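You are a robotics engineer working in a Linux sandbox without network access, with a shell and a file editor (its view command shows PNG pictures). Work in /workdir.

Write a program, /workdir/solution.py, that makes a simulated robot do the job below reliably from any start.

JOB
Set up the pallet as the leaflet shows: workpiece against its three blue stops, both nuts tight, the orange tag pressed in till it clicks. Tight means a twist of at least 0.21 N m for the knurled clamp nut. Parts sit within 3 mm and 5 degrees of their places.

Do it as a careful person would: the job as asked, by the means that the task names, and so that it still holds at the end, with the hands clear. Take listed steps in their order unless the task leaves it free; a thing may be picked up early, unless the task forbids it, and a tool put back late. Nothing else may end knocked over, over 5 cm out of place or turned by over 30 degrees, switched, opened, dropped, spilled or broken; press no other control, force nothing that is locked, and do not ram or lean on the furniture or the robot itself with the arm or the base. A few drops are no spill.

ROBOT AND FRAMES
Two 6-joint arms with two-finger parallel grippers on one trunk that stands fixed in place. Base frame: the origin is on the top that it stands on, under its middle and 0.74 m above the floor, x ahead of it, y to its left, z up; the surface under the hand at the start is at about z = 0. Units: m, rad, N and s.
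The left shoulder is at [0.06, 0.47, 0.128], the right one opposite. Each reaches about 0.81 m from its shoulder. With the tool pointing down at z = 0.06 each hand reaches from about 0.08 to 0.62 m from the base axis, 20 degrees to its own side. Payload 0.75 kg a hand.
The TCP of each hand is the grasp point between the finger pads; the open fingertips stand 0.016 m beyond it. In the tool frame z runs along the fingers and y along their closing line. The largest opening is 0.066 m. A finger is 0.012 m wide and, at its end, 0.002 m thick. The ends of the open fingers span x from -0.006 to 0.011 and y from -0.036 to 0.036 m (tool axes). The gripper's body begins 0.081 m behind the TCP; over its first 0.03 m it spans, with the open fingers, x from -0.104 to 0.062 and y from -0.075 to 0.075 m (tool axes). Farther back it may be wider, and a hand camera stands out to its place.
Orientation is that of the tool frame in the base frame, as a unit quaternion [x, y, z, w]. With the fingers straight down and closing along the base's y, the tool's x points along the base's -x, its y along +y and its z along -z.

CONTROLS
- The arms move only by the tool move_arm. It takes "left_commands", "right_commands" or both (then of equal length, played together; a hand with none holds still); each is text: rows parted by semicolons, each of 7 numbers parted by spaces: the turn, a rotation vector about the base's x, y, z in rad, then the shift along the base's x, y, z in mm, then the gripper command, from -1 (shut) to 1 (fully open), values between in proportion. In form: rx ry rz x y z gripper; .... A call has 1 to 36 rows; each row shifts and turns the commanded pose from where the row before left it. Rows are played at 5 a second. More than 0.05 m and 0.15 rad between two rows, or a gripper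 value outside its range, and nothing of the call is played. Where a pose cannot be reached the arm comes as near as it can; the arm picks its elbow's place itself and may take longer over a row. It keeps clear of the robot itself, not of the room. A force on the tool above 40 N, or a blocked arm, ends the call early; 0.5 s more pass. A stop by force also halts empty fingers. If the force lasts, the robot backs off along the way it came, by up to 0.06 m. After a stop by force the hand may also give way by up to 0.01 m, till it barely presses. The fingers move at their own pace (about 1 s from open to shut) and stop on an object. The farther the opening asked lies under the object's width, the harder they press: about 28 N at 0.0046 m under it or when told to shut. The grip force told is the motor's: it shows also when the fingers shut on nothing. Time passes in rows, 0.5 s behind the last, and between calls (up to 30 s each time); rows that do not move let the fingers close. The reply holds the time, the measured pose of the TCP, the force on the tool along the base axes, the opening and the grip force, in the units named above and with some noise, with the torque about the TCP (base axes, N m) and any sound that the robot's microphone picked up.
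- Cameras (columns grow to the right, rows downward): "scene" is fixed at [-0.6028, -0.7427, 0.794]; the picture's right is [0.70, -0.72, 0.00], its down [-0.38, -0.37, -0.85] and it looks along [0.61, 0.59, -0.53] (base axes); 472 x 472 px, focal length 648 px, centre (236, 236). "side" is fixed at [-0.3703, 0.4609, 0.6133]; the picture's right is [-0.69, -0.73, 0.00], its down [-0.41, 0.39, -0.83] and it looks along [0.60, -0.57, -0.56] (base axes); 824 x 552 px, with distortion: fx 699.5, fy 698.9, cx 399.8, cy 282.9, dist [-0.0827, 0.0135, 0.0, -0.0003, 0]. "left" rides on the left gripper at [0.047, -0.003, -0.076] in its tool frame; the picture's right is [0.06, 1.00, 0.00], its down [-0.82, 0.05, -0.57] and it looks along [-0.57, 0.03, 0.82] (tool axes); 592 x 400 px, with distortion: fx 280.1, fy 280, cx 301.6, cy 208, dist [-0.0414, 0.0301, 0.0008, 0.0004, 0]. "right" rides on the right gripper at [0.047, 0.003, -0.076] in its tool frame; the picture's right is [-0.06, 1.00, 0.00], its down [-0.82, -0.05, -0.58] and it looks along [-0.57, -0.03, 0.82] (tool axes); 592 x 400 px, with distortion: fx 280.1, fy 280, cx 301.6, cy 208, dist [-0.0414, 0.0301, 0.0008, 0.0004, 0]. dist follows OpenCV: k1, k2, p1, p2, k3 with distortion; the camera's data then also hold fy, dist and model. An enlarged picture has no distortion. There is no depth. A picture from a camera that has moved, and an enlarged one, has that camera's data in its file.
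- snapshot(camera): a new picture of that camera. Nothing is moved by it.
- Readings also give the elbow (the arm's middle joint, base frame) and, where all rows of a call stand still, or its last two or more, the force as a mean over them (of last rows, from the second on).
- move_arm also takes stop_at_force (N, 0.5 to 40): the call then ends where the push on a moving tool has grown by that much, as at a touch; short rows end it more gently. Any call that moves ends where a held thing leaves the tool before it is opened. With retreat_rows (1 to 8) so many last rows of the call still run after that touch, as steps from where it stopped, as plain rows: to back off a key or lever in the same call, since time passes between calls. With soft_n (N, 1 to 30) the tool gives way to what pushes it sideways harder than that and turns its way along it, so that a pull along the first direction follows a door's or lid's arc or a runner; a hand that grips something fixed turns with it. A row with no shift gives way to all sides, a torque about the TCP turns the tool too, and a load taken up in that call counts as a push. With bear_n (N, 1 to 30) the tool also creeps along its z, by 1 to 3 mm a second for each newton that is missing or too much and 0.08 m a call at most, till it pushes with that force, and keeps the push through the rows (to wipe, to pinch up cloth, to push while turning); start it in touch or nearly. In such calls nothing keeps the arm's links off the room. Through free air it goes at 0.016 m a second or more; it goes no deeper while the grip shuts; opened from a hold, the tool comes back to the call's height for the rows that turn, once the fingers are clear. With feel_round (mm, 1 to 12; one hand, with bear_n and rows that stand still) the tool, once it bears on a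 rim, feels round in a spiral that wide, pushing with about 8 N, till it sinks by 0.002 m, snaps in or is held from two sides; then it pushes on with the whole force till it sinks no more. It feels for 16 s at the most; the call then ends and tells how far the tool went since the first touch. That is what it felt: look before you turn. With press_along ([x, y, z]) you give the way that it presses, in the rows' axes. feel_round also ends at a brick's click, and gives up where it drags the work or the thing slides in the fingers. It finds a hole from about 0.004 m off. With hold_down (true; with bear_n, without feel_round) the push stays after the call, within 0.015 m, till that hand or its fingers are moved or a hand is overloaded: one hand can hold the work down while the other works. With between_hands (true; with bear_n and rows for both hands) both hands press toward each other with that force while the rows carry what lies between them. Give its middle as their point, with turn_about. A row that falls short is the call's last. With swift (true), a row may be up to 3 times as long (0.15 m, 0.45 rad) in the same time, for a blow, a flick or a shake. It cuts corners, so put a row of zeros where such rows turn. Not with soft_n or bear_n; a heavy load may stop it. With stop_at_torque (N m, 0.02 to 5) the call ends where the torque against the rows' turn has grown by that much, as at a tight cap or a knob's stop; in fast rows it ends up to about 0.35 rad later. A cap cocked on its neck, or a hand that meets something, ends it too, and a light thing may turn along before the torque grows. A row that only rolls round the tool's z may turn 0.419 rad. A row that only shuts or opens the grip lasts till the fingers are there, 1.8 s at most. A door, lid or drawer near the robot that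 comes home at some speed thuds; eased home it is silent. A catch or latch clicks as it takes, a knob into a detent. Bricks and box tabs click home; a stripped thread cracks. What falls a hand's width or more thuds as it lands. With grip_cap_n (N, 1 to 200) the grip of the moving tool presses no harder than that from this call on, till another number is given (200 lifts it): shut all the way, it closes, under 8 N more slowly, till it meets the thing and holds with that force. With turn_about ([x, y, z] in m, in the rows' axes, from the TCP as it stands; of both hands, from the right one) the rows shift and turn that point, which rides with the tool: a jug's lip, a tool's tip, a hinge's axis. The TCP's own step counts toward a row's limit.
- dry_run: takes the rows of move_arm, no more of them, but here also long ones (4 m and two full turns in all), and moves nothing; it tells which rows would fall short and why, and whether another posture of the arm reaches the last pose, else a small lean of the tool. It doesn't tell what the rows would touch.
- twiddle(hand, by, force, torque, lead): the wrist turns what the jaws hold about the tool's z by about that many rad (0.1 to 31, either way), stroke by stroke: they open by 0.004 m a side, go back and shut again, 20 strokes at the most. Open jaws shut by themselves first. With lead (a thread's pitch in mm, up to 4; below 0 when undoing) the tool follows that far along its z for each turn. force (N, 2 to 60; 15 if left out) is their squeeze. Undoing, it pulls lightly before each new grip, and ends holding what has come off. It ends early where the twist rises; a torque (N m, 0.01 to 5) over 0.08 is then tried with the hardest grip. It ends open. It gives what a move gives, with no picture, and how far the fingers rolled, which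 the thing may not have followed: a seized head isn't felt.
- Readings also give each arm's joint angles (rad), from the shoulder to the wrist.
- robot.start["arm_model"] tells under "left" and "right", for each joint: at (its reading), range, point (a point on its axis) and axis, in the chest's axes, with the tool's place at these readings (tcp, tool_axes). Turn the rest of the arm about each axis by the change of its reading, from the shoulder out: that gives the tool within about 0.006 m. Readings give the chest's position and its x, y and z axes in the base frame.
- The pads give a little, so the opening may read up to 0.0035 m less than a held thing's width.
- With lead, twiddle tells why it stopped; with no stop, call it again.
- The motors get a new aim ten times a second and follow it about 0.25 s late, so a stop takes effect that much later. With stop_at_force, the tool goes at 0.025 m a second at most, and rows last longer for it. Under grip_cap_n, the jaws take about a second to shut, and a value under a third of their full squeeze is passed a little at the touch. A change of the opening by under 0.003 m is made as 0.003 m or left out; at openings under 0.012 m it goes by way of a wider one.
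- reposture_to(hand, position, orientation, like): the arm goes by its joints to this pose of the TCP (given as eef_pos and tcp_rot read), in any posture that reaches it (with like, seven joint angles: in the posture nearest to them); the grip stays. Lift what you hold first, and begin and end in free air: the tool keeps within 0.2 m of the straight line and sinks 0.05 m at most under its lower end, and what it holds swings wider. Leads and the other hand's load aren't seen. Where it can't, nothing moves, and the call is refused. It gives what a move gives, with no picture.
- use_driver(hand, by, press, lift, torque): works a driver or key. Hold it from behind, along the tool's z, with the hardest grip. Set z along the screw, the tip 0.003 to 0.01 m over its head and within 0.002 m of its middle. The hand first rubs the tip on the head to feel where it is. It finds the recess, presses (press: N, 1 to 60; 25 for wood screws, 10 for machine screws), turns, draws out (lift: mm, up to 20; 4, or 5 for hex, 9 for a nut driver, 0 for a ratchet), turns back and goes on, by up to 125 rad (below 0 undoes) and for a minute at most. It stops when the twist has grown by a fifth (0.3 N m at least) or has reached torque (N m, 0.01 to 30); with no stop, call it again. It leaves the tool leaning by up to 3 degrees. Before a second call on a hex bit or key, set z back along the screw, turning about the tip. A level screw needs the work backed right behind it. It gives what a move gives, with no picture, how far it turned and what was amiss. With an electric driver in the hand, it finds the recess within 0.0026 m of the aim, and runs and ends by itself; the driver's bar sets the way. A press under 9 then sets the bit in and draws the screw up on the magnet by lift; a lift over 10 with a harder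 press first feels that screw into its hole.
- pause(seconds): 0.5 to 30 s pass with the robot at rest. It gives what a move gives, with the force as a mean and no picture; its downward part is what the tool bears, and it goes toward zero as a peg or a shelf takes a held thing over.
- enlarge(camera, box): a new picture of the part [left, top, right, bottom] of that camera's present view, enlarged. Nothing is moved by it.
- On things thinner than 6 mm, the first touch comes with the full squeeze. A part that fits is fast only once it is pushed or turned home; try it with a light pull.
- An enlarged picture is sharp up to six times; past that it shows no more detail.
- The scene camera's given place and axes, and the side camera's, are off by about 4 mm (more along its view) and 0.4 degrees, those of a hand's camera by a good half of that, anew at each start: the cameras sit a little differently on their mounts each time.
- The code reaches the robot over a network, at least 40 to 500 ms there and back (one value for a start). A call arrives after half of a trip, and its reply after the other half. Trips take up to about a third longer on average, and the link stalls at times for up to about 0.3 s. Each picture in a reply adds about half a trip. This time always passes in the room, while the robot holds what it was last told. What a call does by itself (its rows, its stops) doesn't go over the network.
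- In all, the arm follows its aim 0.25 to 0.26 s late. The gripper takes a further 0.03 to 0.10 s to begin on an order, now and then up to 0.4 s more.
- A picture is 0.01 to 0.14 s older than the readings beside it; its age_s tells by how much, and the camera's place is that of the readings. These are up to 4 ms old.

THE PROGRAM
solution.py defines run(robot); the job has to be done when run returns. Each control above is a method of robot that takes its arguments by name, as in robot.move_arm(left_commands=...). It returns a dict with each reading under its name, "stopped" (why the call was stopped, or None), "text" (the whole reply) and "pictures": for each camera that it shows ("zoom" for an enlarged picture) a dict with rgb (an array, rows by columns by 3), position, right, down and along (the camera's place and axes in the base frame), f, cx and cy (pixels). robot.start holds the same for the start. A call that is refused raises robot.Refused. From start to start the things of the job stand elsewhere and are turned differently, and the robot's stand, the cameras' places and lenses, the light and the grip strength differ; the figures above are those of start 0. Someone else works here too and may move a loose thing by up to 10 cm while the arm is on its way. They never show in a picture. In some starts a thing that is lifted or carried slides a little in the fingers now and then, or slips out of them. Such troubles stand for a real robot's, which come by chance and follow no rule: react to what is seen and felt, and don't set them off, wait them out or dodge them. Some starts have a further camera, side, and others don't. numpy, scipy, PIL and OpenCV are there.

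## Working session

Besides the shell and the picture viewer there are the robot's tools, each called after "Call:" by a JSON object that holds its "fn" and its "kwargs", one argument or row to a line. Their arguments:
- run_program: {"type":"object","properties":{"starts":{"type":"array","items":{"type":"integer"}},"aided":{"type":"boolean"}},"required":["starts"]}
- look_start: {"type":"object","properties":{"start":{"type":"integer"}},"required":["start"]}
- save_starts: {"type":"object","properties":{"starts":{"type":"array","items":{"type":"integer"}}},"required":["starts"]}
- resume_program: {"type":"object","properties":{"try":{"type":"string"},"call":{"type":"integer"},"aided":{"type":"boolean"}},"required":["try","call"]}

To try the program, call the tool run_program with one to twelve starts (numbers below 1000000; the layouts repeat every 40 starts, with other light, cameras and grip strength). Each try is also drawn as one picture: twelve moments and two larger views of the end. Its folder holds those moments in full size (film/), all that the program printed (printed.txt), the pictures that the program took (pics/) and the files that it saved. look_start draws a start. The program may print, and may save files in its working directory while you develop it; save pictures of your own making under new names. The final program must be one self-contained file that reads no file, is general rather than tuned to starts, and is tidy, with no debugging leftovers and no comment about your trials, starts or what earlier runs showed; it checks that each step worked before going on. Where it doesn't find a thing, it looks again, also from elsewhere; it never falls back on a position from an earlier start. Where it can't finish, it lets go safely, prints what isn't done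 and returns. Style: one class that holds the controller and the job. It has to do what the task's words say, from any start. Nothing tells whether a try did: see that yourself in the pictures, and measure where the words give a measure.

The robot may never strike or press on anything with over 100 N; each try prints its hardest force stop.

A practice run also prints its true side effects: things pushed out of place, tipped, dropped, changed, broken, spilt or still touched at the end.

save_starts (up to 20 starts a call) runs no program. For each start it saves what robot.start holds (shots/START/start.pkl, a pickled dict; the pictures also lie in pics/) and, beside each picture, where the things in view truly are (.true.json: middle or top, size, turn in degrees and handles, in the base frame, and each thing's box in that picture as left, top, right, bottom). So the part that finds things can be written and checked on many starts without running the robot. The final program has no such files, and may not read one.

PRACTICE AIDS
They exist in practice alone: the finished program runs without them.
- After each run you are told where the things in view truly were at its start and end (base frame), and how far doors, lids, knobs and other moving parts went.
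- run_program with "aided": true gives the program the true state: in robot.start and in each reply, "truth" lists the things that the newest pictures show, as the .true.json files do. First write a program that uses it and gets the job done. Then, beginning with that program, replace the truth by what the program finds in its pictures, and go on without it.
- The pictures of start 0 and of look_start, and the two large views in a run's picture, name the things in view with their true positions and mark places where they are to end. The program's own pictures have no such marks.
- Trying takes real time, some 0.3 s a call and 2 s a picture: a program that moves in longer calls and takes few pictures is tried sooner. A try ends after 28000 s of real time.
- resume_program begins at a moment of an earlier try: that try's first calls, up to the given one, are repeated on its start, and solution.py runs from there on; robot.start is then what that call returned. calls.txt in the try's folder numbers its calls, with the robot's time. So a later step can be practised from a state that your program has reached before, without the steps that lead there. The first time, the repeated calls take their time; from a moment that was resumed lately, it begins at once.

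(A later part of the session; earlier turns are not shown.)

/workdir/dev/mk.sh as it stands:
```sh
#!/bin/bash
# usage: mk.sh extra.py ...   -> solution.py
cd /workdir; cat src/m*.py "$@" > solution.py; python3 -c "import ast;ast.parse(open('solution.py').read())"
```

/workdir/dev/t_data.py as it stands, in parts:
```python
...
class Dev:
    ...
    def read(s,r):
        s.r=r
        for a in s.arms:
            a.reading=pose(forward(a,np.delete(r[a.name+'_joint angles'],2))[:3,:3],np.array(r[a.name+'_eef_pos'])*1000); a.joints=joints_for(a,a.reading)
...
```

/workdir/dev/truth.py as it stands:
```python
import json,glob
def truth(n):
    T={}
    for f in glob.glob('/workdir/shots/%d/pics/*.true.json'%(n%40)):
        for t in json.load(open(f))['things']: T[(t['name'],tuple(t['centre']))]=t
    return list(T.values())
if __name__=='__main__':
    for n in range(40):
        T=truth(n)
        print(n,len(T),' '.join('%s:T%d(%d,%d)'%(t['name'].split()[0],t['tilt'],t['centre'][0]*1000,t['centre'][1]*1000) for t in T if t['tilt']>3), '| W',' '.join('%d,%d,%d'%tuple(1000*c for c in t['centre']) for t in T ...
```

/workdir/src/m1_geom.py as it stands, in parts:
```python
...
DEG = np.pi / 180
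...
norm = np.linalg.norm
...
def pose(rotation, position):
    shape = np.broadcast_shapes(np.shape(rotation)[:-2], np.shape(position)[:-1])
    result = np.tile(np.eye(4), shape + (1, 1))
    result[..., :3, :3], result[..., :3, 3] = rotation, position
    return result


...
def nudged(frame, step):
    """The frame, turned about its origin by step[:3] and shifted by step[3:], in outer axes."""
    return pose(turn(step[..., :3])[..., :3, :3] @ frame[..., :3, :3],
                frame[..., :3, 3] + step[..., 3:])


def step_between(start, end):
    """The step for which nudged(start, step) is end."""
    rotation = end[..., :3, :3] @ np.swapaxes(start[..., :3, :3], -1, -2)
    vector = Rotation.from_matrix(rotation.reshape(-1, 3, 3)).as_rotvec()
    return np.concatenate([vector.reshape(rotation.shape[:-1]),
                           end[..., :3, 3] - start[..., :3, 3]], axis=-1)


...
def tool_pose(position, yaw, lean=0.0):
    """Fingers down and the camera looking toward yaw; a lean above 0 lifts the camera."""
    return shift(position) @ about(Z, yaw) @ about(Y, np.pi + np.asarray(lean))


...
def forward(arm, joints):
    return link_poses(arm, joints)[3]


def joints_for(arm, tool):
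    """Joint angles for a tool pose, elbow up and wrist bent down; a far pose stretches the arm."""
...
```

Call:
{"fn": "run_program", "kwargs": {
  "starts": [5,23,8,39]
}}

```text
start 5: the program ran to its end; ended at 126 s after 98 calls; force stops 0; side effects: none; picture: runs/011_start5/film.png
truly, at the start (base frame, m): grid pallet middle [0.145, -0.04, 0.047], turned -90.0 degrees; rest pad middle [0.089, 0.255, 0.013], turned 17.0 degrees; rest pad middle [0.052, 0.145, 0.01], turned 86.0 degrees; rest pad middle [0.106, 0.129, 0.022], turned -90.0 degrees; stop pin middle [0.278, 0.185, 0.022], turned 138.0 degrees; stop pin middle [0.198, 0.175, 0.031], turned -90.0 degrees; stop pin middle [0.072, 0.106, 0.022], turned -99.0 degrees; heel post middle [0.308, 0.227, 0.009], turned 84.0 degrees; heel post middle [0.244, 0.175, 0.038], turned -90.0 degrees; datum ball middle [0.113, 0.097, 0.022], turned -2.0 degrees; datum ball middle [0.211, 0.091, 0.008], turned -121.0 degrees; aluminium workpiece middle [0.19, -0.265, 0.025], turned -92.0 degrees; strap clamp middle [0.091, -0.242, 0.019], turned -92.0 degrees; thick washer middle [0.023, -0.208, 0.023], turned -92.0 degrees; strap clamp middle [0.09, -0.282, 0.019], turned -92.0 degrees; thick washer middle [0.02, -0.312, 0.023], turned -92.0 degrees
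truly, at the end (base frame, m): grid pallet middle [0.145, -0.04, 0.047], turned -90.0 degrees; rest pad middle [0.089, 0.255, 0.013], turned 17.0 degrees; rest pad middle [0.052, 0.145, 0.01], turned 86.0 degrees; rest pad middle [0.106, 0.129, 0.022], turned -90.0 degrees; stop pin middle [0.278, 0.185, 0.022], turned 138.0 degrees; stop pin middle [0.198, 0.175, 0.031], turned -90.0 degrees; stop pin middle [0.072, 0.106, 0.022], turned -99.0 degrees; heel post middle [0.308, 0.227, 0.009], turned 84.0 degrees; heel post middle [0.244, 0.175, 0.038], turned -90.0 degrees; datum ball middle [0.113, 0.097, 0.022], turned -2.0 degrees; datum ball middle [0.211, 0.091, 0.008], turned -121.0 degrees; aluminium workpiece middle [0.19, -0.265, 0.025], turned -92.0 degrees; strap clamp middle [0.091, -0.242, 0.019], turned -92.0 degrees; thick washer middle [0.023, -0.208, 0.023], turned -92.0 degrees; strap clamp middle [0.09, -0.282, 0.019], turned -92.0 degrees; thick washer middle [0.02, -0.312, 0.023], turned -92.0 degrees
True
False
True

start 23: the program ran to its end; ended at 129 s after 80 calls; force stops 0; side effects: none; picture: runs/011_start23/film.png
truly, at the start (base frame, m): grid pallet middle [0.19, -0.025, 0.047], turned 2.0 degrees; rest pad middle [0.192, 0.255, 0.013], turned 134.0 degrees; rest pad middle [0.106, 0.175, 0.022], turned -90.0 degrees; rest pad middle [0.253, 0.068, 0.013], turned -111.0 degrees; stop pin middle [0.071, 0.216, 0.022], turned 160.0 degrees; stop pin middle [0.198, 0.175, 0.031], turned -90.0 degrees; stop pin middle [0.198, 0.129, 0.031], turned -90.0 degrees; heel post middle [0.244, 0.221, 0.038], turned -90.0 degrees; heel post middle [0.212, 0.097, 0.03], turned 93.0 degrees; datum ball middle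 [0.136, 0.275, 0.008], turned -179.0 degrees; datum ball middle [0.152, 0.175, 0.031], turned -90.0 degrees; aluminium workpiece middle [0.216, -0.277, 0.025], turned -97.0 degrees; strap clamp middle [0.166, -0.207, 0.019], turned -4.0 degrees; thick washer middle [0.056, -0.205, 0.023], turned -97.0 degrees; strap clamp middle [0.115, -0.285, 0.019], turned -97.0 degrees; thick washer middle [0.043, -0.308, 0.023], turned -97.0 degrees
truly, at the end (base frame, m): grid pallet middle [0.19, -0.025, 0.047], turned 2.0 degrees; rest pad middle [0.192, 0.255, 0.013], turned 134.0 degrees; rest pad middle [0.106, 0.175, 0.022], turned -90.0 degrees; rest pad middle [0.253, 0.068, 0.013], turned -111.0 degrees; stop pin middle [0.071, 0.216, 0.022], turned 160.0 degrees; stop pin middle [0.198, 0.175, 0.031], turned -90.0 degrees; stop pin middle [0.198, 0.129, 0.031], turned -90.0 degrees; heel post middle [0.244, 0.221, 0.038], turned -90.0 degrees; heel post middle [0.212, 0.097, 0.03], turned 93.0 degrees; datum ball middle [0.136, 0.275, 0.008], turned -179.0 degrees; datum ball middle [0.152, 0.175, 0.031], turned -90.0 degrees; aluminium workpiece middle [0.216, -0.277, 0.025], turned -97.0 degrees; strap clamp middle [0.166, -0.207, 0.019], turned -4.0 degrees; thick washer middle [0.056, -0.205, 0.023], turned -97.0 degrees; strap clamp middle [0.115, -0.285, 0.019], turned -97.0 degrees; thick washer middle [0.043, -0.308, 0.023], turned -97.0 degrees
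True
False
True

start 8: the program ran to its end; ended at 123 s after 95 calls; force stops 0; side effects: none; picture: runs/011_start8/film.png
truly, at the start (base frame, m): grid pallet middle [0.145, -0.04, 0.047], turned -90.0 degrees; rest pad middle [0.077, 0.293, 0.013], turned 105.0 degrees; rest pad middle [0.106, 0.175, 0.022], turned -90.0 degrees; rest pad middle [0.108, 0.084, 0.01], turned -4.0 degrees; stop pin middle [0.28, 0.221, 0.022], turned -112.0 degrees; stop pin middle [0.198, 0.175, 0.031], turned -90.0 degrees; stop pin middle [0.072, 0.14, 0.022], turned -24.0 degrees; heel post middle [0.244, 0.221, 0.038], turned -90.0 degrees; heel post middle [0.244, 0.175, 0.038], turned -90.0 degrees; datum ball middle [0.152, 0.221, 0.031], turned -90.0 degrees; datum ball middle [0.152, 0.175, 0.031], turned -90.0 degrees; aluminium workpiece middle [0.271, -0.27, 0.025], turned -96.0 degrees; strap clamp middle [0.175, -0.239, 0.019], turned -96.0 degrees; thick washer middle [0.109, -0.2, 0.023], turned -96.0 degrees; strap clamp middle [0.17, -0.279, 0.019], turned -96.0 degrees; thick washer middle [0.098, -0.303, 0.023], turned -96.0 degrees
truly, at the end (base frame, m): grid pallet middle [0.145, -0.04, 0.047], turned -90.0 degrees; rest pad middle [0.077, 0.293, 0.013], turned 105.0 degrees; rest pad middle [0.106, 0.175, 0.022], turned -90.0 degrees; rest pad middle [0.108, 0.084, 0.01], turned -4.0 degrees; stop pin middle [0.28, 0.221, 0.022], turned -112.0 degrees; stop pin middle [0.198, 0.175, 0.031], turned -90.0 degrees; stop pin middle [0.072, 0.14, 0.022], turned -24.0 degrees; heel post middle [0.244, 0.221, 0.038], turned -90.0 degrees; heel post middle [0.244, 0.175, 0.038], turned -90.0 degrees; datum ball middle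 [0.152, 0.221, 0.031], turned -90.0 degrees; datum ball middle [0.152, 0.175, 0.031], turned -90.0 degrees; aluminium workpiece middle [0.271, -0.27, 0.025], turned -96.0 degrees; strap clamp middle [0.175, -0.239, 0.019], turned -96.0 degrees; thick washer middle [0.109, -0.2, 0.023], turned -96.0 degrees; strap clamp middle [0.17, -0.279, 0.019], turned -96.0 degrees; thick washer middle [0.098, -0.303, 0.023], turned -96.0 degrees
True
False
False

start 39: the program ran to its end; ended at 33 s after 25 calls; force stops 0; side effects: none; picture: runs/011_start39/film.png
truly, at the start (base frame, m): grid pallet middle [0.145, -0.04, 0.047], turned -90.0 degrees; rest pad middle [0.106, 0.221, 0.022], turned -90.0 degrees; rest pad middle [0.106, 0.175, 0.022], turned -90.0 degrees; rest pad middle [0.101, 0.091, 0.009], turned -118.0 degrees; stop pin middle [0.074, 0.235, 0.022], turned -178.0 degrees; stop pin middle [0.198, 0.175, 0.031], turned -90.0 degrees; stop pin middle [0.198, 0.129, 0.031], turned -90.0 degrees; heel post middle [0.185, 0.252, 0.03], turned 84.0 degrees; heel post middle [0.244, 0.175, 0.038], turned -90.0 degrees; datum ball middle [0.152, 0.221, 0.031], turned -90.0 degrees; datum ball middle [0.152, 0.175, 0.031], turned -90.0 degrees; aluminium workpiece middle [0.237, -0.3, 0.025], turned -106.0 degrees; strap clamp middle [0.147, -0.253, 0.019], turned -106.0 degrees; thick washer middle [0.09, -0.203, 0.023], turned -106.0 degrees; strap clamp middle [0.136, -0.291, 0.019], turned -106.0 degrees; thick washer middle [0.061, -0.303, 0.023], turned -106.0 degrees
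truly, at the end (base frame, m): grid pallet middle [0.145, -0.04, 0.047], turned -90.0 degrees; rest pad middle [0.106, 0.221, 0.022], turned -90.0 degrees; rest pad middle [0.106, 0.175, 0.022], turned -90.0 degrees; rest pad middle [0.101, 0.091, 0.009], turned -118.0 degrees; stop pin middle [0.074, 0.235, 0.022], turned -178.0 degrees; stop pin middle [0.198, 0.175, 0.031], turned -90.0 degrees; stop pin middle [0.198, 0.129, 0.031], turned -90.0 degrees; heel post middle [0.185, 0.252, 0.03], turned 84.0 degrees; heel post middle [0.244, 0.175, 0.038], turned -90.0 degrees; datum ball middle [0.152, 0.221, 0.031], turned -90.0 degrees; datum ball middle [0.152, 0.175, 0.031], turned -90.0 degrees; aluminium workpiece middle [0.237, -0.3, 0.025], turned -106.0 degrees; strap clamp middle [0.147, -0.253, 0.019], turned -106.0 degrees; thick washer middle [0.09, -0.203, 0.023], turned -106.0 degrees; strap clamp middle [0.136, -0.291, 0.019], turned -106.0 degrees; thick washer middle [0.061, -0.303, 0.023], turned -106.0 degrees
True
False
False
```

```bash
cd /workdir; cat > /tmp/s.py <<'E'
exec(open('/workdir/dev/lib.py').read())
M={}
for s in (5,23,8,39):
    L=pickle.load(open('runs/011_start%d/log.pkl'%s,'rb'))
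    print(s,[(h,t,sum(1 for k,d in L if k=='pic' and d['h']==h and d['tag']==t)) for h in('left','right') for t in('tray','pallet')])
    for k,d in L:
        if k=='move': M.setdefault(d['tag'],[]).append(d)
for t,D in M.items():
    e=np.array([d['err'] for d in D]); q=np.array([d['q1']-d['goal'] for d in D])*1000
    print(t,len(D),'pos',np.percentile(norm(e[:,3:],axis=1),[50,80,95]),'xy',np.percentile(norm(e[:,3:5],axis=1),[50,80,95]),'rot',np.percentile(norm(e[:,:3],axis=1)/DEG,[50,80,95]),'q rms',np.sqrt((q**2).mean(0)),'signed',(q*np.array([d['way'] for d in D])).mean(0))
np.set_printoptions(precision=0)
for k,d in pickle.load(open('runs/011_start5/log.pkl','rb'))[:38]:
    if k=='move': print(d['h'][0],d['tag'][:5].ljust(5),'want',np.clip((d['goal']-d['q0'])*1000,-99,99),'err',(d['q1']-d['goal'])*1000,'off',d['off']*1000,d['t'])
E
python3 /tmp/s.py
```

```text
5 [('left', 'tray', 4), ('left', 'pallet', 10), ('right', 'tray', 6), ('right', 'pallet', 8)]
23 [('left', 'tray', 2), ('left', 'pallet', 6), ('right', 'tray', 6), ('right', 'pallet', 9)]
8 [('left', 'tray', 4), ('left', 'pallet', 6), ('right', 'tray', 6), ('right', 'pallet', 11)]
39 [('left', 'tray', 0), ('left', 'pallet', 0), ('right', 'tray', 4), ('right', 'pallet', 0)]
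big 88 pos [ 3.88 11.86 68.79] xy [ 3.    7.89 50.93] rot [ 1.41  2.72 24.5 ] q rms [162.82  75.94  67.27 119.73 113.37 269.66] signed [-19.67  -4.65  -0.17 -19.52 -15.19 -24.3 ]
fine0 32 pos [  3.81  20.05 127.  ] xy [ 2.39  4.38 63.73] rot [ 0.83  2.37 39.44] q rms [283.08 115.22  45.6  156.78 162.14 262.76] signed [-27.69 -43.7  -19.4  -39.34 -40.27 -22.86]
fine1 32 pos [ 1.3  15.67 42.75] xy [ 0.98 13.12 27.95] rot [ 0.38  1.12 28.9 ] q rms [188.96  43.21  34.08 167.22 143.09 254.52] signed [-43.36 -16.61  -9.08 -31.73 -39.58 -67.75]
fine2 32 pos [ 1.35  2.77 26.08] xy [ 1.26  2.37 22.46] rot [ 0.42  0.86 11.55] q rms [189.36  42.16  32.87 165.77 130.75 195.36] signed [-35.72  -7.54 -11.49 -27.75 -22.25 -39.13]
r big   want [ 99. -99.  99.  -2.  74. -99.] err [-16.   3. -12.  14.  15. -13.] off [ 21. -11.  20. -17. -17.   9.] 4.1
l big   want [ 99. -99.  99. -99. -90.  99.] err [ 14.  10. -15. -18.  32.   9.] off [ -9.  -2.  23.  21. -34.  -6.] 8.0
l fine0 want [-14. -10.  15.  18. -32.  -9.] err [ 6.  9. -1. -3.  3.  8.] off [-19. -22.  24.  24. -37. -17.] 8.9
l fine1 want [-6. -9.  1.  3. -3. -8.] err [-2.  2. -1.  5.  0.  1.] off [-17. -25.  25.  19. -38. -18.] 9.8
l fine2 want [ 2. -2.  1. -5. -0. -1.] err [ 0. -5.  4. -7. -7. -4.] off [ -8. -20.  22.  19. -31. -13.] 10.6
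l big   want [ 99. -99.  99. -99. -99. -99.] err [ -3. -21.   9.  10. -15.  -9.] off [ -4.   2.  13.   9. -23.  -8.] 14.4
l fine0 want [  3.  21.  -9. -10.  15.   9.] err [  4. -13.  11.  -2. -10.  -2.] off [ -8.  20. -11.  11. -13.  -3.] 15.3
l fine1 want [ -4.  13. -11.   2.  10.   2.] err [ 5.  3. -3. -1.  7.  1.] off [-23.  16.  -9.  19. -20.  -3.] 16.1
l fine2 want [-5. -3.  3.  1. -7. -1.] err [-7. -5.  0.  6. -3.  1.] off [-17.   5.  10.  13. -19.  -4.] 17.1
l big   want [-99.  99. -99.  99.  99. -99.] err [ -7.  27. -25.   3.  30.   3.] off [-10.  -8.  16.  10. -47. -13.] 24.8
l fine0 want [  7. -27.  25.  -3. -30.  -3.] err [ -5.  20. -14.  -4.  14.   1.] off [  2. -30.  36.  11. -50. -14.] 25.7
l fine1 want [  5. -20.  14.   4. -14.  -1.] err [-1.  1. -2.  3.  3.  1.] off [  3. -31.  38.  11. -53. -15.] 26.6
l fine2 want [ 1. -1.  2. -3. -3. -1.] err [ 1. -1.  0.  2. -0. -0.] off [  2. -30.  38.   5. -52. -14.] 27.4
l big   want [-42.  99. -99.   2.  99. -99.] err [  0.  20. -32.  -1.  15.  -1.] off [-10. -33.  53.  12. -63. -13.] 29.8
l fine0 want [ -0. -20.  32.   1. -15.   1.] err [  0.  20. -17.  -2.   4.  -1.] off [-10. -60.  71.  14. -64.  -4.] 30.7
l fine1 want [ -0. -20.  17.   2.  -4.   1.] err [ 0. -2. -0. -1. -0. -1.] off [-10. -59.  71.  16. -63.  -2.] 31.5
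l fine2 want [-0.  2.  0.  1.  0.  1.] err [-0. -3.  9.  3. -5. -2.] off [ -9. -34.  62.  14. -58.   1.] 32.4
l big   want [ 99. -21. -99. -99. -99.  99.] err [ -4.  14. -32.   9.  25. -15.] off [  6. -73.  86.  -2. -89.  16.] 35.5
l big   want [-80. -99.  99. -71. -99.  58.] err [ -2. -27.  28.   7. -13.  -2.] off [ -5. -46.  59.  -9. -76.  18.] 37.4
l big   want [-99.  99. -99.  99.  99.  99.] err [ -1.  35. -65.  16.  24.  54.] off [ -4. -72. 129. -12. -96. -36.] 41.0
l big   want [ 99. -99.  99.  99. -99.  99.] err [-17. -58.  84.   6. -40. -60.] off [ 24. -10.  19. -18. -48.  25.] 43.7
l big   want [-40.  99. -99. -99.  99.  99.] err [ -4. -31.  65.   5. -39.   4.] off [  8.  -1.   0. -24. -32.  20.] 45.8
l big   want [ 99.  99. -99. -99.  99.  99.] err [  6.  16. -27.  -0.   6.   9.] off [ 16. -17.  27. -24. -38.  11.] 48.3
l big   want [ 77.  99. -99.  67.  99.  99.] err [  4. -18.  31.  -3. -29.   4.] off [ 12.   2.  -5. -15.  -9.   7.] 50.8
```

```bash
cd /workdir; cat > /tmp/s.py <<'E'
exec(open('/workdir/dev/lib.py').read())
A={n:Record(mirror=m,shoulder=np.array([60,-m*470.,128])) for n,m in(('left',-1),('right',1))}
np.set_printoptions(precision=0)
for s in (5,39):
  for k,d in pickle.load(open('runs/011_start%d/log.pkl'%s,'rb')):
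    if k=='move' and d['tag'] in('big',):
        a=A[d['h']]; T=forward(a,d['q1']); st=step_between(T,forward(a,d['q1']+d['off']))
        print(d['h'][0],d['tag'][:5].ljust(5),'p',T[:3,3],'q',d['q1']*100,'cmd-meas',st[:3]*1000,st[3:],'err',d['err'][3:],d['t'])
E
python3 /tmp/s.py; head -30 runs/011_start5/calls.txt
```

```text
r big   p [ 220. -341.  243.] q [ 67. -50. 200.   1. 165. -73.] cmd-meas [ -9. -16.  11.] [-2. -0. -4.] err [-0. -1.  3.] 4.1
l big   p [125. 135. 156.] q [148.  15. 166. -18. 161. 260.] cmd-meas [-14.  22.   3.] [-1. -0. -7.] err [-2.  1.  3.] 8.0
l big   p [ 11. 216. 153.] q [208. -25. 216. -42. 137. 197.] cmd-meas [ 3. 13. -9.] [-1.  0. -5.] err [-1.  1.  2.] 14.4
l big   p [198. 162. 150.] q [ 109.   13.  169.   11.  158. -274.] cmd-meas [-41.  -9.   5.] [ 4. -4. -3.] err [ 2. -1. -2.] 24.8
l big   p [270.  64. 160.] q [ 105.   70.   80.   11.  206. -288.] cmd-meas [-46.  -7.   4.] [ 2. -1. -1.] err [ 2. -3. -1.] 29.8
l big   p [125. -81. 189.] q [ 151.   67.   71.  -16.  163. -231.] cmd-meas [-78.  -6.  -4.] [-3. -1. 16.] err [ 1. -0.  1.] 35.5
l big   p [168.  13. 164.] q [ 143.   24.  149.  -22.  120. -226.] cmd-meas [-64. -11.   4.] [2. 2. 5.] err [-1.  5.  4.] 37.4
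l big   p [290. -22. 182.] q [  96.   83.   50.   50.  187. -159.] cmd-meas [-36. -25.  20.] [2. 0. 1.] err [ 1. -4.  1.] 41.0
l big   p [160. 112. 140.] q [ 108.  -15.  217.   62.   78. -124.] cmd-meas [-10. -26.  14.] [-2. -2. -2.] err [ 0. 19. -6.] 43.7
l big   p [242.  36. 162.] q [104.  18. 163.  39. 103. -95.] cmd-meas [-11. -29.  16.] [ 4. -4.  1.] err [-3.  9. -6.] 45.8
l big   p [186.  23. 224.] q [132.  43.  98.  -7. 179. -79.] cmd-meas [-23. -31.  -4.] [-2. -3.  0.] err [-1. -5.  0.] 48.3
l big   p [144. -31. 159.] q [141.  73.  69.  -0. 189.   1.] cmd-meas [-10. -18.  -3.] [-3. -3.  0.] err [-1. -1.  0.] 50.8
l big   p [135.  11. 152.] q [143.  33. 138.  -5. 136.  59.] cmd-meas [-11. -11.  -2.] [-2. -0.  5.] err [ 1. -0. -2.] 53.3
l big   p [ 80. 110. 170.] q [163. -20. 205. -27.  93.  67.] cmd-meas [-9. -8.  4.] [-2. -0. -1.] err [1. 0. 6.] 55.5
l big   p [184. -74. 216.] q [133.  75.  46.   4. 178. 278.] cmd-meas [-36.  18.   6.] [ 3. -0.  1.] err [-1. -2. -4.] 61.0
r big   p [ 263. -251.  150.] q [  72.    9.  179.   15.  166. -273.] cmd-meas [ 28. -26.   8.] [ 1.  4. -2.] err [-3.  4. -0.] 66.4
r big   p [ 147. -384.  165.] q [  24. -100.  253.   32.  148. -124.] cmd-meas [-10. -15. -12.] [ 0.  0. -6.] err [1. 1. 0.] 73.9
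r big   p [ 121. -260.  152.] q [137. -65. 242. -10. 107.  35.] cmd-meas [-2. -2. -2.] [-0.  5. -1.] err [-5.  3.  2.] 79.0
r big   p [  78. -345.  153.] q [ 226. -111.  264.  -49.  147.  130.] cmd-meas [-9.  4. -8.] [-0.  1. -5.] err [-0.  1.  3.] 84.0
r big   p [ -15. -306.  147.] q [236. -37. 229. -33. 155. 236.] cmd-meas [ 3. 27. -8.] [-3.  2. -3.] err [ 0.  1. -2.] 89.9
r big   p [ 152. -233.  153.] q [124. -16. 202.  -5. 150. 288.] cmd-meas [ 23.   7. -12.] [ 1. -0. -7.] err [ 2.  0. -1.] 98.2
r big   p [  69. -225.  161.] q [177. -75. 255. -41.  78.  73.] cmd-meas [-5. -5.  5.] [-2.  0. -4.] err [-0. -1.  2.] 108.3
r big   p [ 148. -225.  155.] q [128. -64. 247.  -9.  78.  21.] cmd-meas [-2. -5. -7.] [2. 4. 0.] err [-0. -3. -2.] 110.2
r big   p [ 117. -237.  166.] q [117. -76. 251.  27.  84. -46.] cmd-meas [ -7. -13.  -8.] [ 0. -0. -4.] err [ 1. -0.  0.] 112.3
r big   p [ 146. -224.  154.] q [105. -59. 244.  32.  86. -65.] cmd-meas [  1. -20.  -3.] [ 3.  3. -0.] err [-1.  1. -1.] 114.0
r big   p [ 217. -248.  164.] q [  64.  -48.  234.   52.  103. -119.] cmd-meas [ -3. -26.  -6.] [4. 2. 1.] err [-0. -1. -2.] 115.9
r big   p [ 264. -200.  159.] q [  62.   -9.  200.   58.  124. -168.] cmd-meas [  9. -30.   2.] [3. 2. 0.] err [-0.  1. -2.] 118.2
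r big   p [ 231. -229.  154.] q [  54.  -20.  218.   68.  126. -184.] cmd-meas [  8. -30.  -9.] [-0. -0. -1.] err [ 0. -1. -1.] 119.9
r big   p [ 253. -188.  156.] q [  65.    8.  185.   57.  147. -204.] cmd-meas [ 14. -32.   7.] [ 1.  3. -1.] err [-0.  1. -1.] 122.0
r big   p [ 220. -339.  243.] q [ 67. -52. 201.   2. 163. -73.] cmd-meas [-12. -18.  -3.] [-1. -1. -4.] err [-0.  1.  3.] 125.5
r big   p [ 218. -340.  244.] q [ 67. -50. 199.   2. 166. -72.] cmd-meas [ -6. -20.   2.] [ 1. -2. -4.] err [-2. -0.  4.] 3.7
r big   p [ 269. -244.  148.] q [  77.   10.  176.    9.  163. -285.] cmd-meas [ 37. -15.   8.] [ 2.  6. -1.] err [-1.  1. -2.] 10.8
r big   p [ 121. -403.  157.] q [ -21.  -96.  258.   41.  174. -212.] cmd-meas [  20.    1. -199.] [-12.   7. -21.] err [15. -6. 16.] 17.7
r big   p [ 212. -386.  211.] q [  -6.  -55.  223.   49.  170. -189.] cmd-meas [  23.  129. -700.] [-25.  32. -80.] err [-21. -68.  69.] 22.8
r big   p [  69. -352.  168.] q [  12. -100.  263.   64.  180. -139.] cmd-meas [-157.  174. -672.] [-29.  30. -84.] err [-22.  17.   3.] 28.9
1 4.1 s move_arm
2 8.0 s move_arm
3 8.9 s move_arm
4 9.8 s move_arm
5 10.6 s move_arm
6 10.8 s snapshot
7 11.0 s enlarge
8 14.4 s move_arm
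9 15.3 s move_arm
10 16.1 s move_arm
11 17.1 s move_arm
12 17.2 s snapshot
13 17.4 s enlarge
14 24.8 s move_arm
15 25.7 s move_arm
16 26.6 s move_arm
17 27.4 s move_arm
18 27.6 s snapshot
19 27.8 s enlarge
20 29.8 s move_arm
21 30.7 s move_arm
22 31.5 s move_arm
23 32.4 s move_arm
24 32.5 s snapshot
25 32.8 s enlarge
26 35.5 s move_arm
27 35.7 s snapshot
28 37.4 s move_arm
29 37.6 s snapshot
30 41.0 s move_arm
```

```bash
cd /workdir; cat > dev/t_ik.py <<'E'

import pickle
def run(robot):
    r=robot.start; log=[]; A={}
    def meas(a): return pose(forward(a,np.delete(r[a.name+'_joint angles'],2))[:3,:3],np.array(r[a.name+'_eef_pos'])*1000)
    for n,m in(('left',-1),('right',1)):
        a=A[n]=Record(name=n,mirror=m,shoulder=np.array([60,-m*470.,128])); a.cmd=meas(a)
    def go(a,T,tag,hold=0):
        nonlocal r
        d=step_between(a.cmd,T); n=int(np.ceil(max(norm(d[:3])/.13,norm(d[3:])/40,1e-6)))
        rows=[' '.join('%.6f'%v for v in np.r_[d/n,1])]*n+['0 0 0 0 0 0 1']*hold
        r=robot.move_arm(**{a.name+'_commands':';'.join(rows)}); a.cmd=T
        log.append(dict(h=a.name,tag=tag,cmd=T,meas=meas(a),text=r['text'],t=r['clock'],F=np.r_[r[a.name+'_ft_force'],r[a.name+'_ft_torque']]))
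        if r['stopped']: a.cmd=meas(a)
    L,R=A['left'],A['right']
    go(R,tool_pose([220,-340,240],0),'park')
    for p in([200,140,190],[190,-40,190]):
        for yaw in (0,45,0,-45,-90,-135,-180,-225,-180,-90,0):
            go(L,tool_pose(p,yaw*DEG),'yaw%d'%yaw)
            if yaw in(-225,): go(L,L.cmd,'wait',15)
    go(L,tool_pose([190,40,190],-90*DEG),'c'); go(L,tool_pose([190,40,190],-180*DEG),'c')
    for ax in (3,4,5,0,1):
        for sg in (1,-1):
            for k in range(10): go(L,nudged(L.cmd,np.eye(6)[ax]*sg*(1 if ax>2 else .004)),'s%d'%ax)
    pickle.dump(log,open('log.pkl','wb'))
E
dev/mk.sh dev/t_ik.py
```

```text
(no output)
```

Call:
{"fn": "run_program", "kwargs": {
  "starts": [5]
}}

```text
start 5: the program ran to its end; ended at 152 s after 127 calls; force stops 0; side effects: none; picture: runs/012_start5/film.png
truly, at the start (base frame, m): grid pallet middle [0.145, -0.04, 0.047], turned -90.0 degrees; rest pad middle [0.089, 0.255, 0.013], turned 17.0 degrees; rest pad middle [0.052, 0.145, 0.01], turned 86.0 degrees; rest pad middle [0.106, 0.129, 0.022], turned -90.0 degrees; stop pin middle [0.278, 0.185, 0.022], turned 138.0 degrees; stop pin middle [0.198, 0.175, 0.031], turned -90.0 degrees; stop pin middle [0.072, 0.106, 0.022], turned -99.0 degrees; heel post middle [0.308, 0.227, 0.009], turned 84.0 degrees; heel post middle [0.244, 0.175, 0.038], turned -90.0 degrees; datum ball middle [0.113, 0.097, 0.022], turned -2.0 degrees; datum ball middle [0.211, 0.091, 0.008], turned -121.0 degrees; aluminium workpiece middle [0.19, -0.265, 0.025], turned -92.0 degrees; strap clamp middle [0.091, -0.242, 0.019], turned -92.0 degrees; thick washer middle [0.023, -0.208, 0.023], turned -92.0 degrees; strap clamp middle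 [0.09, -0.282, 0.019], turned -92.0 degrees; thick washer middle [0.02, -0.312, 0.023], turned -92.0 degrees
truly, at the end (base frame, m): grid pallet middle [0.145, -0.04, 0.047], turned -90.0 degrees; rest pad middle [0.089, 0.255, 0.013], turned 17.0 degrees; rest pad middle [0.052, 0.145, 0.01], turned 86.0 degrees; rest pad middle [0.106, 0.129, 0.022], turned -90.0 degrees; stop pin middle [0.278, 0.185, 0.022], turned 138.0 degrees; stop pin middle [0.198, 0.175, 0.031], turned -90.0 degrees; stop pin middle [0.072, 0.106, 0.022], turned -99.0 degrees; heel post middle [0.308, 0.227, 0.009], turned 84.0 degrees; heel post middle [0.244, 0.175, 0.038], turned -90.0 degrees; datum ball middle [0.113, 0.097, 0.022], turned -2.0 degrees; datum ball middle [0.211, 0.091, 0.008], turned -121.0 degrees; aluminium workpiece middle [0.19, -0.265, 0.025], turned -92.0 degrees; strap clamp middle [0.091, -0.242, 0.019], turned -92.0 degrees; thick washer middle [0.023, -0.208, 0.023], turned -92.0 degrees; strap clamp middle [0.09, -0.282, 0.019], turned -92.0 degrees; thick washer middle [0.02, -0.312, 0.023], turned -92.0 degrees
```

```bash
cd /workdir; cat > /tmp/s.py <<'E'
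exec(open('/workdir/dev/lib.py').read())
A={n:Record(mirror=m,shoulder=np.array([60,-m*470.,128])) for n,m in(('left',-1),('right',1))}
np.set_printoptions(precision=1)
L=pickle.load(open('runs/012_start5/log.pkl','rb')); T0=None
for d in L:
    a=A[d['h']]; st=step_between(d['meas'],d['cmd']); q=joints_for(a,d['meas'])
    if d['tag'][0]!='s': print(d['tag'].ljust(8),'cmd-meas',(st[:3]*1000).round(),st[3:],'off',((joints_for(a,d['cmd'])-q)*1000).round(),'F',d['F']); q0=q; T0=d['meas']
    else: print(d['tag'],(step_between(T0,d['meas'])*[1000,1000,1000,1,1,1]),((q-q0)*1000).round().astype(int))
print(L[19]['text'])
E
python3 /tmp/s.py
```

```text
park     cmd-meas [-5.  9. -4.] [-1.6 -1.9 -4.3] off [-4. -3. 16.  2. -4. -0.] F [ 0.8  0.4  0.7  0.  -0.   0. ]
yaw0     cmd-meas [-6.  1.  1.] [-1.3  1.7 -1.3] off [ -0. -10.  16.   3. -12.   1.] F [ 1.1 -2.1  0.6  0.  -0.   0. ]
yaw45    cmd-meas [-21.  12.   1.] [-1.2 -1.8 -1.3] off [ -6.  -5.  10.  19. -20.  -7.] F [-0.2 -0.9  0.2  0.   0.  -0.1]
yaw0     cmd-meas [-7.  7. -3.] [ 0.4  1.1 -0.8] off [ -7.  -5.   8.   9.  -7. -11.] F [ 1.4 -2.2  0.2  0.  -0.   0. ]
yaw-45   cmd-meas [ 4. -8. -5.] [ 1.4  1.5 -1.2] off [-0. -2.  6. -9. -4. -4.] F [ 0.8 -2.6  0.3  0.1 -0.   0. ]
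yaw-90   cmd-meas [ -5. -28.  -6.] [ 2.3 -1.8 -1.3] off [  9.  -1.   5. -24. -20.   7.] F [-0.8  1.2 -0.9 -0.   0.   0.1]
yaw-135  cmd-meas [-21. -35.  -6.] [ 2.3 -3.  -2.4] off [ 11.  -9.  18. -24. -43.   8.] F [-1.5  1.9 -1.1 -0.1  0.   0.1]
yaw-180  cmd-meas [-38. -26. -14.] [-0.4 -3.8 -2.1] off [ 10. -18.  28.  -9. -56.  -3.] F [-0.4  1.8 -0.4  0.1 -0.   0. ]
yaw-225  cmd-meas [-45.  -3. -13.] [-0.5 -2.9 -2.3] off [ -3. -19.  30.  14. -53. -17.] F [-0.8  1.4 -0.2 -0.   0.   0. ]
wait     cmd-meas [-43.  -3. -13.] [-0.5 -2.6 -2.6] off [ -4. -18.  30.  14. -52. -18.] F [ 0.2  1.7 -0.6 -0.1  0.   0. ]
yaw-180  cmd-meas [-33. -25.   9.] [ 1.9 -1.7 -2.7] off [  3. -18.  30. -10. -53.  13.] F [-0.6  0.7 -1.2 -0.  -0.  -0. ]
yaw-90   cmd-meas [-10. -31.  15.] [ 0.6  1.6 -1. ] off [ 10. -17.  24. -24. -28.  27.] F [ 1.  -2.1  0.4  0.   0.  -0.1]
yaw0     cmd-meas [-7.  5.  5.] [-1.5 -1.3 -0.7] off [ 1. -1.  3.  7. -7.  5.] F [ 0.5 -1.3  0.1  0.   0.  -0.1]
yaw0     cmd-meas [-6.  6.  2.] [-1.1 -3.5  1.2] off [  1.  16. -34.   7.  13.   4.] F [-1.6  4.4 -1.3  0.  -0.  -0. ]
yaw45    cmd-meas [-19.  14.   3.] [-2.8 -0.1  0.4] off [ -2. -24.  41.  19. -32.   6.] F [ 0.8 -0.6  0.6  0.  -0.1  0. ]
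yaw0     cmd-meas [-18.   8.  -5.] [-1.7  1.8  9.6] off [ -2. -22.   7.  12.  -0.  -5.] F [ 2.  -6.3  1.7  0.  -0.   0. ]
yaw-45   cmd-meas [-15. -14.  -3.] [2.7 0.7 8. ] off [ -2. -12.  -5. -10.   0.  -7.] F [-1.2  0.6 -2.1  0.   0.   0. ]
yaw-90   cmd-meas [-11. -26.  -5.] [ 2.6 -0.9  0.2] off [  4. -13.  23. -23. -27.  -6.] F [-0.8  5.4 -2.8  0.  -0.1  0. ]
yaw-135  cmd-meas [-24. -29.  -3.] [1.8 0.8 0.7] off [  5. -45.  80. -23. -64.  -5.] F [-0.7  0.6  0.4  0.   0.   0.1]
yaw-180  cmd-meas [-49. -23.  -6.] [-0.1 -1.5  0.4] off [   5.  -69.  124.  -10. -108.   -4.] F [-1.2  5.8 -2.6  0.  -0.   0.1]
yaw-225  cmd-meas [-59.  -8.  -9.] [-2.6 -1.5  4.1] off [   3.  -77.  124.    7. -107.   -4.] F [-1.3  4.  -2.  -0.1 -0.   0.1]
wait     cmd-meas [-57.  -8.  -7.] [-2.5 -1.2  3.6] off [   3.  -77.  126.    7. -107.   -2.] F [-1.2  2.9 -1.4 -0.  -0.   0. ]
yaw-180  cmd-meas [-47. -26.   9.] [0.9 0.9 4.8] off [  3. -76. 120. -14. -97.   8.] F [-0.1  0.8 -0.6 -0.   0.  -0. ]
yaw-90   cmd-meas [-22. -29.  12.] [ 1.2  2.3 10.2] off [  5. -38.  33. -23. -24.  12.] F [ 2.1 -6.   1.  -0.   0.   0. ]
yaw0     cmd-meas [-21.   4.   3.] [-2.7 -0.2 10.5] off [  2. -15.  -9.   9.   5.   7.] F [ 0.2 -0.5 -0.4  0.  -0.  -0.1]
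c        cmd-meas [-22. -26.  -4.] [1.5 2.1 4.4] off [  4. -27.  26. -19. -27.   0.] F [ 0.9 -3.4  0.7  0.1  0.   0.1]
c        cmd-meas [-43. -22.  -8.] [-0.2 -3.2 -1.3] off [  7. -24.  40.  -9. -63.  -2.] F [-0.8  1.5 -0.1  0.   0.1  0. ]
s3 [-0.1  0.2 -4.   0.1 -0.1  0. ] [ 0  0 -1  0  0 -4]
s3 [-0.1  0.3 -6.   0.1 -0.2 -0.5] [ 0  1  0  0 -1 -6]
s3 [ 0.8  0.7 -9.   0.3 -0.5 -0.1] [ 0  3 -4  0  2 -9]
s3 [ -1.2   0.2 -10.    0.8  -0.5   0. ] [ -1   2  -3   0   0 -11]
s3 [ -2.2  -0.  -12.    1.2  -0.6   0.3] [ -2   2  -4   0   0 -14]
s3 [ -0.4   0.7 -12.    1.7  -0.5   0.3] [ -3   4  -7   0   3 -15]
s3 [ -0.4   0.8 -12.    2.8  -0.3   0. ] [ -6   4  -6   0   2 -18]
s3 [ -0.4   0.8 -10.    4.5  -0.6  -0.4] [ -9   7 -10   0   2 -19]
s3 [  0.5   1.2 -10.    5.3  -0.8  -0.2] [-11  10 -14   0   5 -21]
s3 [ -1.5   0.7 -10.    6.1  -0.8  -0.3] [-12   9 -13   0   3 -22]
s3 [  0.4   1.4 -11.    6.5  -1.   -0.7] [-13  12 -16   0   5 -24]
s3 [  0.4   1.4 -11.    6.6  -1.1  -0.6] [-13  12 -17   0   5 -24]
s3 [ -0.9  -1.2 -11.    6.6  -1.1  -0.5] [-12  11 -15  -2   3 -23]
s3 [ -0.9  -1.2 -11.    6.6  -1.2  -0.5] [-12  11 -15  -2   3 -23]
s3 [ -0.9  -1.2 -10.    6.6  -1.3  -0.5] [-12  11 -16  -2   3 -22]
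s3 [ -0.9  -1.2 -10.    6.2  -1.4  -0.5] [-11  11 -16  -2   3 -21]
s3 [ -0.8  -1.4 -10.    5.4  -1.7  -0.5] [ -9  12 -16  -2   3 -19]
s3 [-1.7 -1.8 -9.   5.  -2.  -0.5] [ -8  11 -16  -2   2 -17]
s3 [ -1.7  -1.8 -10.    3.9  -2.3  -0.4] [ -6  11 -16  -2   3 -16]
s3 [-3.5 -2.6 -8.   2.3 -2.9 -0.5] [ -2  10 -14  -2   0 -10]
s4 [ -1.6  -2.  -10.    2.2  -2.6  -1.7] [ -2  10 -10  -2  -2 -12]
s4 [  3.2  -0.5 -10.    1.9  -1.7  -3.7] [ -2  11  -4  -2  -4 -12]
s4 [  4.1  -0.2 -10.    1.8  -1.5  -3.9] [ -2  11  -3  -2  -4 -12]
s4 [  8.    1.  -10.    1.4  -0.2  -5.8] [ -2   9   7  -2  -7 -12]
s4 [  9.9   1.6 -10.    1.1   0.7  -5.5] [ -2   6   9  -2  -5 -12]
s4 [ 8.   1.  -9.9  1.   1.  -5.4] [ -2   4  13  -2  -8 -12]
s4 [ 8.   1.  -9.9  0.6  2.3 -5.2] [ -2  -1  20  -2 -10 -12]
s4 [ 8.   1.  -9.9  0.1  3.3 -6. ] [ -2  -5  29  -2 -15 -12]
s4 [ 9.9  1.6 -9.9  0.1  4.5 -6. ] [ -2  -8  33  -2 -15 -12]
s4 [ 8.9  1.3 -9.9 -0.2  5.5 -6.1] [ -2 -13  40  -2 -18 -12]
s4 [ 9.9  1.6 -9.9 -0.2  5.6 -6.1] [ -2 -12  40  -2 -17 -12]
s4 [ 9.9  1.6 -9.9 -0.3  6.  -6. ] [ -2 -14  42  -2 -18 -12]
s4 [ 9.9  1.6 -9.9 -0.3  5.9 -5.8] [ -2 -14  40  -2 -17 -12]
s4 [10.8  1.9 -9.9 -0.3  6.  -5. ] [ -2 -13  37  -2 -13 -12]
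s4 [ 8.9  1.3 -9.9 -0.5  5.5 -3.6] [ -2 -13  33  -2 -10 -12]
s4 [ 5.1  0.1 -9.9 -0.1  4.7 -1.9] [ -2 -13  26  -2  -8 -12]
s4 [ 0.3 -1.4 -9.9  0.   3.8 -0.4] [ -2 -14  22  -2  -8 -12]
s4 [  2.2  -0.8 -10.    0.3   2.6  -0.2] [ -1  -8  12  -2  -3 -11]
s4 [ -0.6  -1.7 -10.    0.7   1.6   0.2] [ -2  -6   8  -2  -3 -12]
s4 [  2.2  -0.8 -10.    0.9   0.7   0.4] [ -2   0  -1  -2   3 -12]
s5 [  0.3  -1.4 -10.    0.9   0.5   0.5] [ -1  -1   0  -2   1 -11]
s5 [ -0.6  -1.7 -10.    1.    0.7   1.4] [ -2  -2  -1  -2   3 -12]
s5 [  0.3  -1.4 -10.1   0.9   0.1   3.1] [ -1   1 -11  -2  11 -11]
s5 [  1.3  -1.1 -10.1   0.9   0.3   3.2] [ -1   1 -12  -2  12 -11]
s5 [  2.2  -0.8 -10.1   0.7   0.5   4. ] [ -1   1 -14  -2  16 -11]
s5 [  0.3  -1.4 -10.1   0.8   0.1   5.1] [ -1   1 -18  -2  17 -11]
s5 [  2.2  -0.8 -10.2   0.6   0.4   6. ] [ -1   1 -21  -2  22 -11]
s5 [  2.2  -0.8 -10.2   0.6   0.5   6.3] [ -1   1 -22  -2  23 -11]
s5 [  5.1   0.1 -10.2   0.6   0.4   7.4] [ -1   3 -30  -2  31 -11]
s5 [  3.2  -0.5 -12.2   0.6   0.5   8.8] [ -1   2 -32  -2  33 -13]
s5 [  2.2  -0.8 -12.2   0.7   0.    8.9] [ -1   3 -34  -2  33 -13]
s5 [  0.3  -1.4 -12.2   0.8  -0.4   9. ] [ -1   3 -34  -2  32 -13]
s5 [ -5.4  -3.2 -12.2   0.9  -1.2   8.8] [  0   1 -31  -2  24 -12]
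s5 [ -6.3  -3.5 -12.2   0.9  -1.4   8.7] [  0   1 -31  -2  23 -12]
s5 [ -8.3  -4.1 -12.1   1.1  -2.2   8.6] [  0   3 -33  -2  21 -12]
s5 [-10.2  -4.7 -12.1   1.3  -2.4   7.1] [  0   2 -27  -2  14 -12]
s5 [-10.2  -4.7 -12.1   1.3  -2.5   6.8] [  0   2 -27  -2  13 -12]
s5 [-10.1  -4.7 -11.1   1.3  -2.5   5.8] [  0   2 -23  -2  10 -11]
s5 [-11.1  -5.  -11.    1.2  -2.4   3.6] [  0   1 -14  -2   1 -11]
s5 [ -8.2  -4.1 -11.    1.2  -2.4   2.8] [  0   3 -15  -2   2 -11]
s0 [ -8.2  -4.1 -11.    1.1  -2.2   2.3] [  0   2 -12  -2   0 -11]
s0 [ -8.2  -4.1 -11.    1.1  -2.6   2.1] [  0   4 -13  -2   0 -11]
s0 [ -8.2  -4.1 -11.    1.   -2.5   2. ] [  0   3 -12  -2   0 -11]
s0 [ 11.1  -2.2 -11.1   0.8   0.3   0.4] [  1   7 -12  -6  15 -10]
s0 [ 12.   -1.9 -11.1   0.7   0.3   0.4] [  1   8 -13  -6  16 -10]
s0 [ 21.6   1.1 -11.1   0.8   0.6  -0.8] [  1  15 -19  -6  25 -10]
s0 [ 20.6   0.7 -12.1   0.8   0.5  -0.7] [  1  14 -19  -6  24 -11]
s0 [ 33.    4.6 -12.2   0.7   0.5  -0.4] [  1  24 -34  -6  43 -11]
s0 [ 29.2   3.4 -12.2   0.8   0.1  -0.4] [  1  23 -32  -6  38 -11]
s0 [ 38.4   1.  -10.1   1.5   0.7   0.1] [  1  27 -41 -11  50  -9]
s0 [ 38.7   0.  -10.1   1.5   0.5   0.2] [  2  28 -42 -12  51  -8]
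s0 [ 29.2   0.2 -10.1   1.5  -1.6   0.1] [  2  29 -44  -9  43  -8]
s0 [ 29.2   0.2 -10.1   1.4  -1.7   0. ] [  2  29 -44  -9  42  -8]
s0 [ 18.8   0.  -10.1   1.5  -3.6  -0.9] [  2  29 -40  -6  30  -8]
s0 [ 18.8   0.  -10.1   1.5  -3.5  -1. ] [  2  28 -39  -6  29  -8]
s0 [ 18.8   0.  -10.1   1.5  -3.6  -1.4] [  2  29 -39  -6  28  -8]
s0 [ 15.7   3.3 -10.1   0.9  -4.2  -4.8] [  2  29 -27  -2  15  -8]
s0 [ 17.6   3.9 -10.1   0.6  -3.7  -5.3] [  2  28 -25  -2  15  -8]
s0 [ 15.7   3.3 -10.1   1.   -4.4  -5.3] [  2  29 -27  -2  13  -8]
s0 [ 2.7  1.3 -9.9  0.2 -4.2 -6.2] [ 2 18 -7  0 -8 -8]
s1 [ 5.6  5.3 -9.9 -0.4 -3.7 -6.3] [ 2 18 -7  3 -5 -8]
s1 [ 9.2 10.7 -9.9 -1.4 -3.1 -6.1] [ 2 19 -8  7  1 -8]
s1 [ 8.3 13.5 -9.9 -1.9 -3.1 -6. ] [ 2 18 -8 10  1 -8]
s1 [10.2 14.1 -9.9 -1.9 -2.8 -5.8] [ 1 19 -9 10  4 -9]
s1 [  9.5  16.1 -11.   -2.2  -2.5  -5.5] [  1  17  -8  12   4 -10]
s1 [  8.9  21.2 -12.   -3.   -1.8  -5.4] [  0  15  -4  17   4 -12]
s1 [  6.5  28.2 -14.   -2.5  -1.7  -5.2] [ -4  15  -4  24   5 -18]
s1 [  6.5  28.2 -12.   -2.4  -2.   -5.2] [ -4  16  -6  24   5 -16]
s1 [  6.5  28.2 -12.   -2.4  -2.   -5. ] [ -4  16  -7  24   6 -16]
s1 [  3.   44.4 -13.1  -2.   -1.5  -4.7] [-13  16  -7  40   8 -26]
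s1 [  7.4  40.6 -13.1  -1.4  -0.7  -4.3] [-12  16  -9  35  13 -25]
s1 [  7.4  40.6 -13.1  -1.3  -0.8  -4.1] [-12  16 -10  35  14 -25]
s1 [  5.5  40.  -13.2  -1.3  -0.9  -3.9] [-12  15  -9  35  12 -25]
s1 [  6.7  26.7 -13.1   1.4  -0.8  -4.1] [-12  16 -10  22   9 -25]
s1 [  6.7  26.7 -13.1   1.4  -0.9  -3.9] [-12  16 -11  22  10 -25]
s1 [  6.7  26.7 -13.1   1.4  -1.   -3.8] [-12  16 -12  22  10 -25]
s1 [  4.   12.9 -12.    2.4  -1.8  -3.7] [ -8  15 -11  10   3 -20]
s1 [  3.7  10.7 -14.    2.1  -2.   -3.7] [ -7  15 -10   8   2 -21]
s1 [  4.7  11.  -14.    2.   -2.   -3.6] [ -7  16 -11   8   4 -21]
s1 [  5.7   8.  -12.    1.8  -2.   -3.7] [ -5  15 -11   5   3 -17]
clock: 44.0
left_eef_pos: [0.1901, -0.0385, 0.1896]
left_tcp_rot: [1.0, 0.003, -0.011, -0.024]
left_ft_force: [-1.2, 5.8, -2.6]
left_ft_torque: [0.01, -0.01, 0.06]
left_finger_gap: 0.0659
left_grip_force: 0.1
left_joint angles: [1.316, 0.742, 0.0, 0.559, 0.01, 1.894, -1.817]
left_elbow: [0.122, 0.2311, 0.3089]
right_eef_pos: [0.219, -0.3399, 0.2431]
right_tcp_rot: [-0.001, 1.0, -0.001, 0.003]
right_ft_force: [-0.5, 0.6, 0.0]
right_ft_torque: [0.04, 0.02, 0.02]
right_finger_gap: 0.0659
right_grip_force: 0.0
right_joint angles: [0.689, -0.51, 0.0, 2.002, -0.003, 1.648, 0.688]
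right_elbow: [-0.0129, -0.53, 0.4189]
left joints allow a turn about the tool's z of: [1.222, -4.887]
chest position: [0.0, -0.0, 0.128]
chest axes: [[1.0, 0.0, 0.0], [0.0, 1.0, 0.0], [0.0, 0.0, 1.0]]
```

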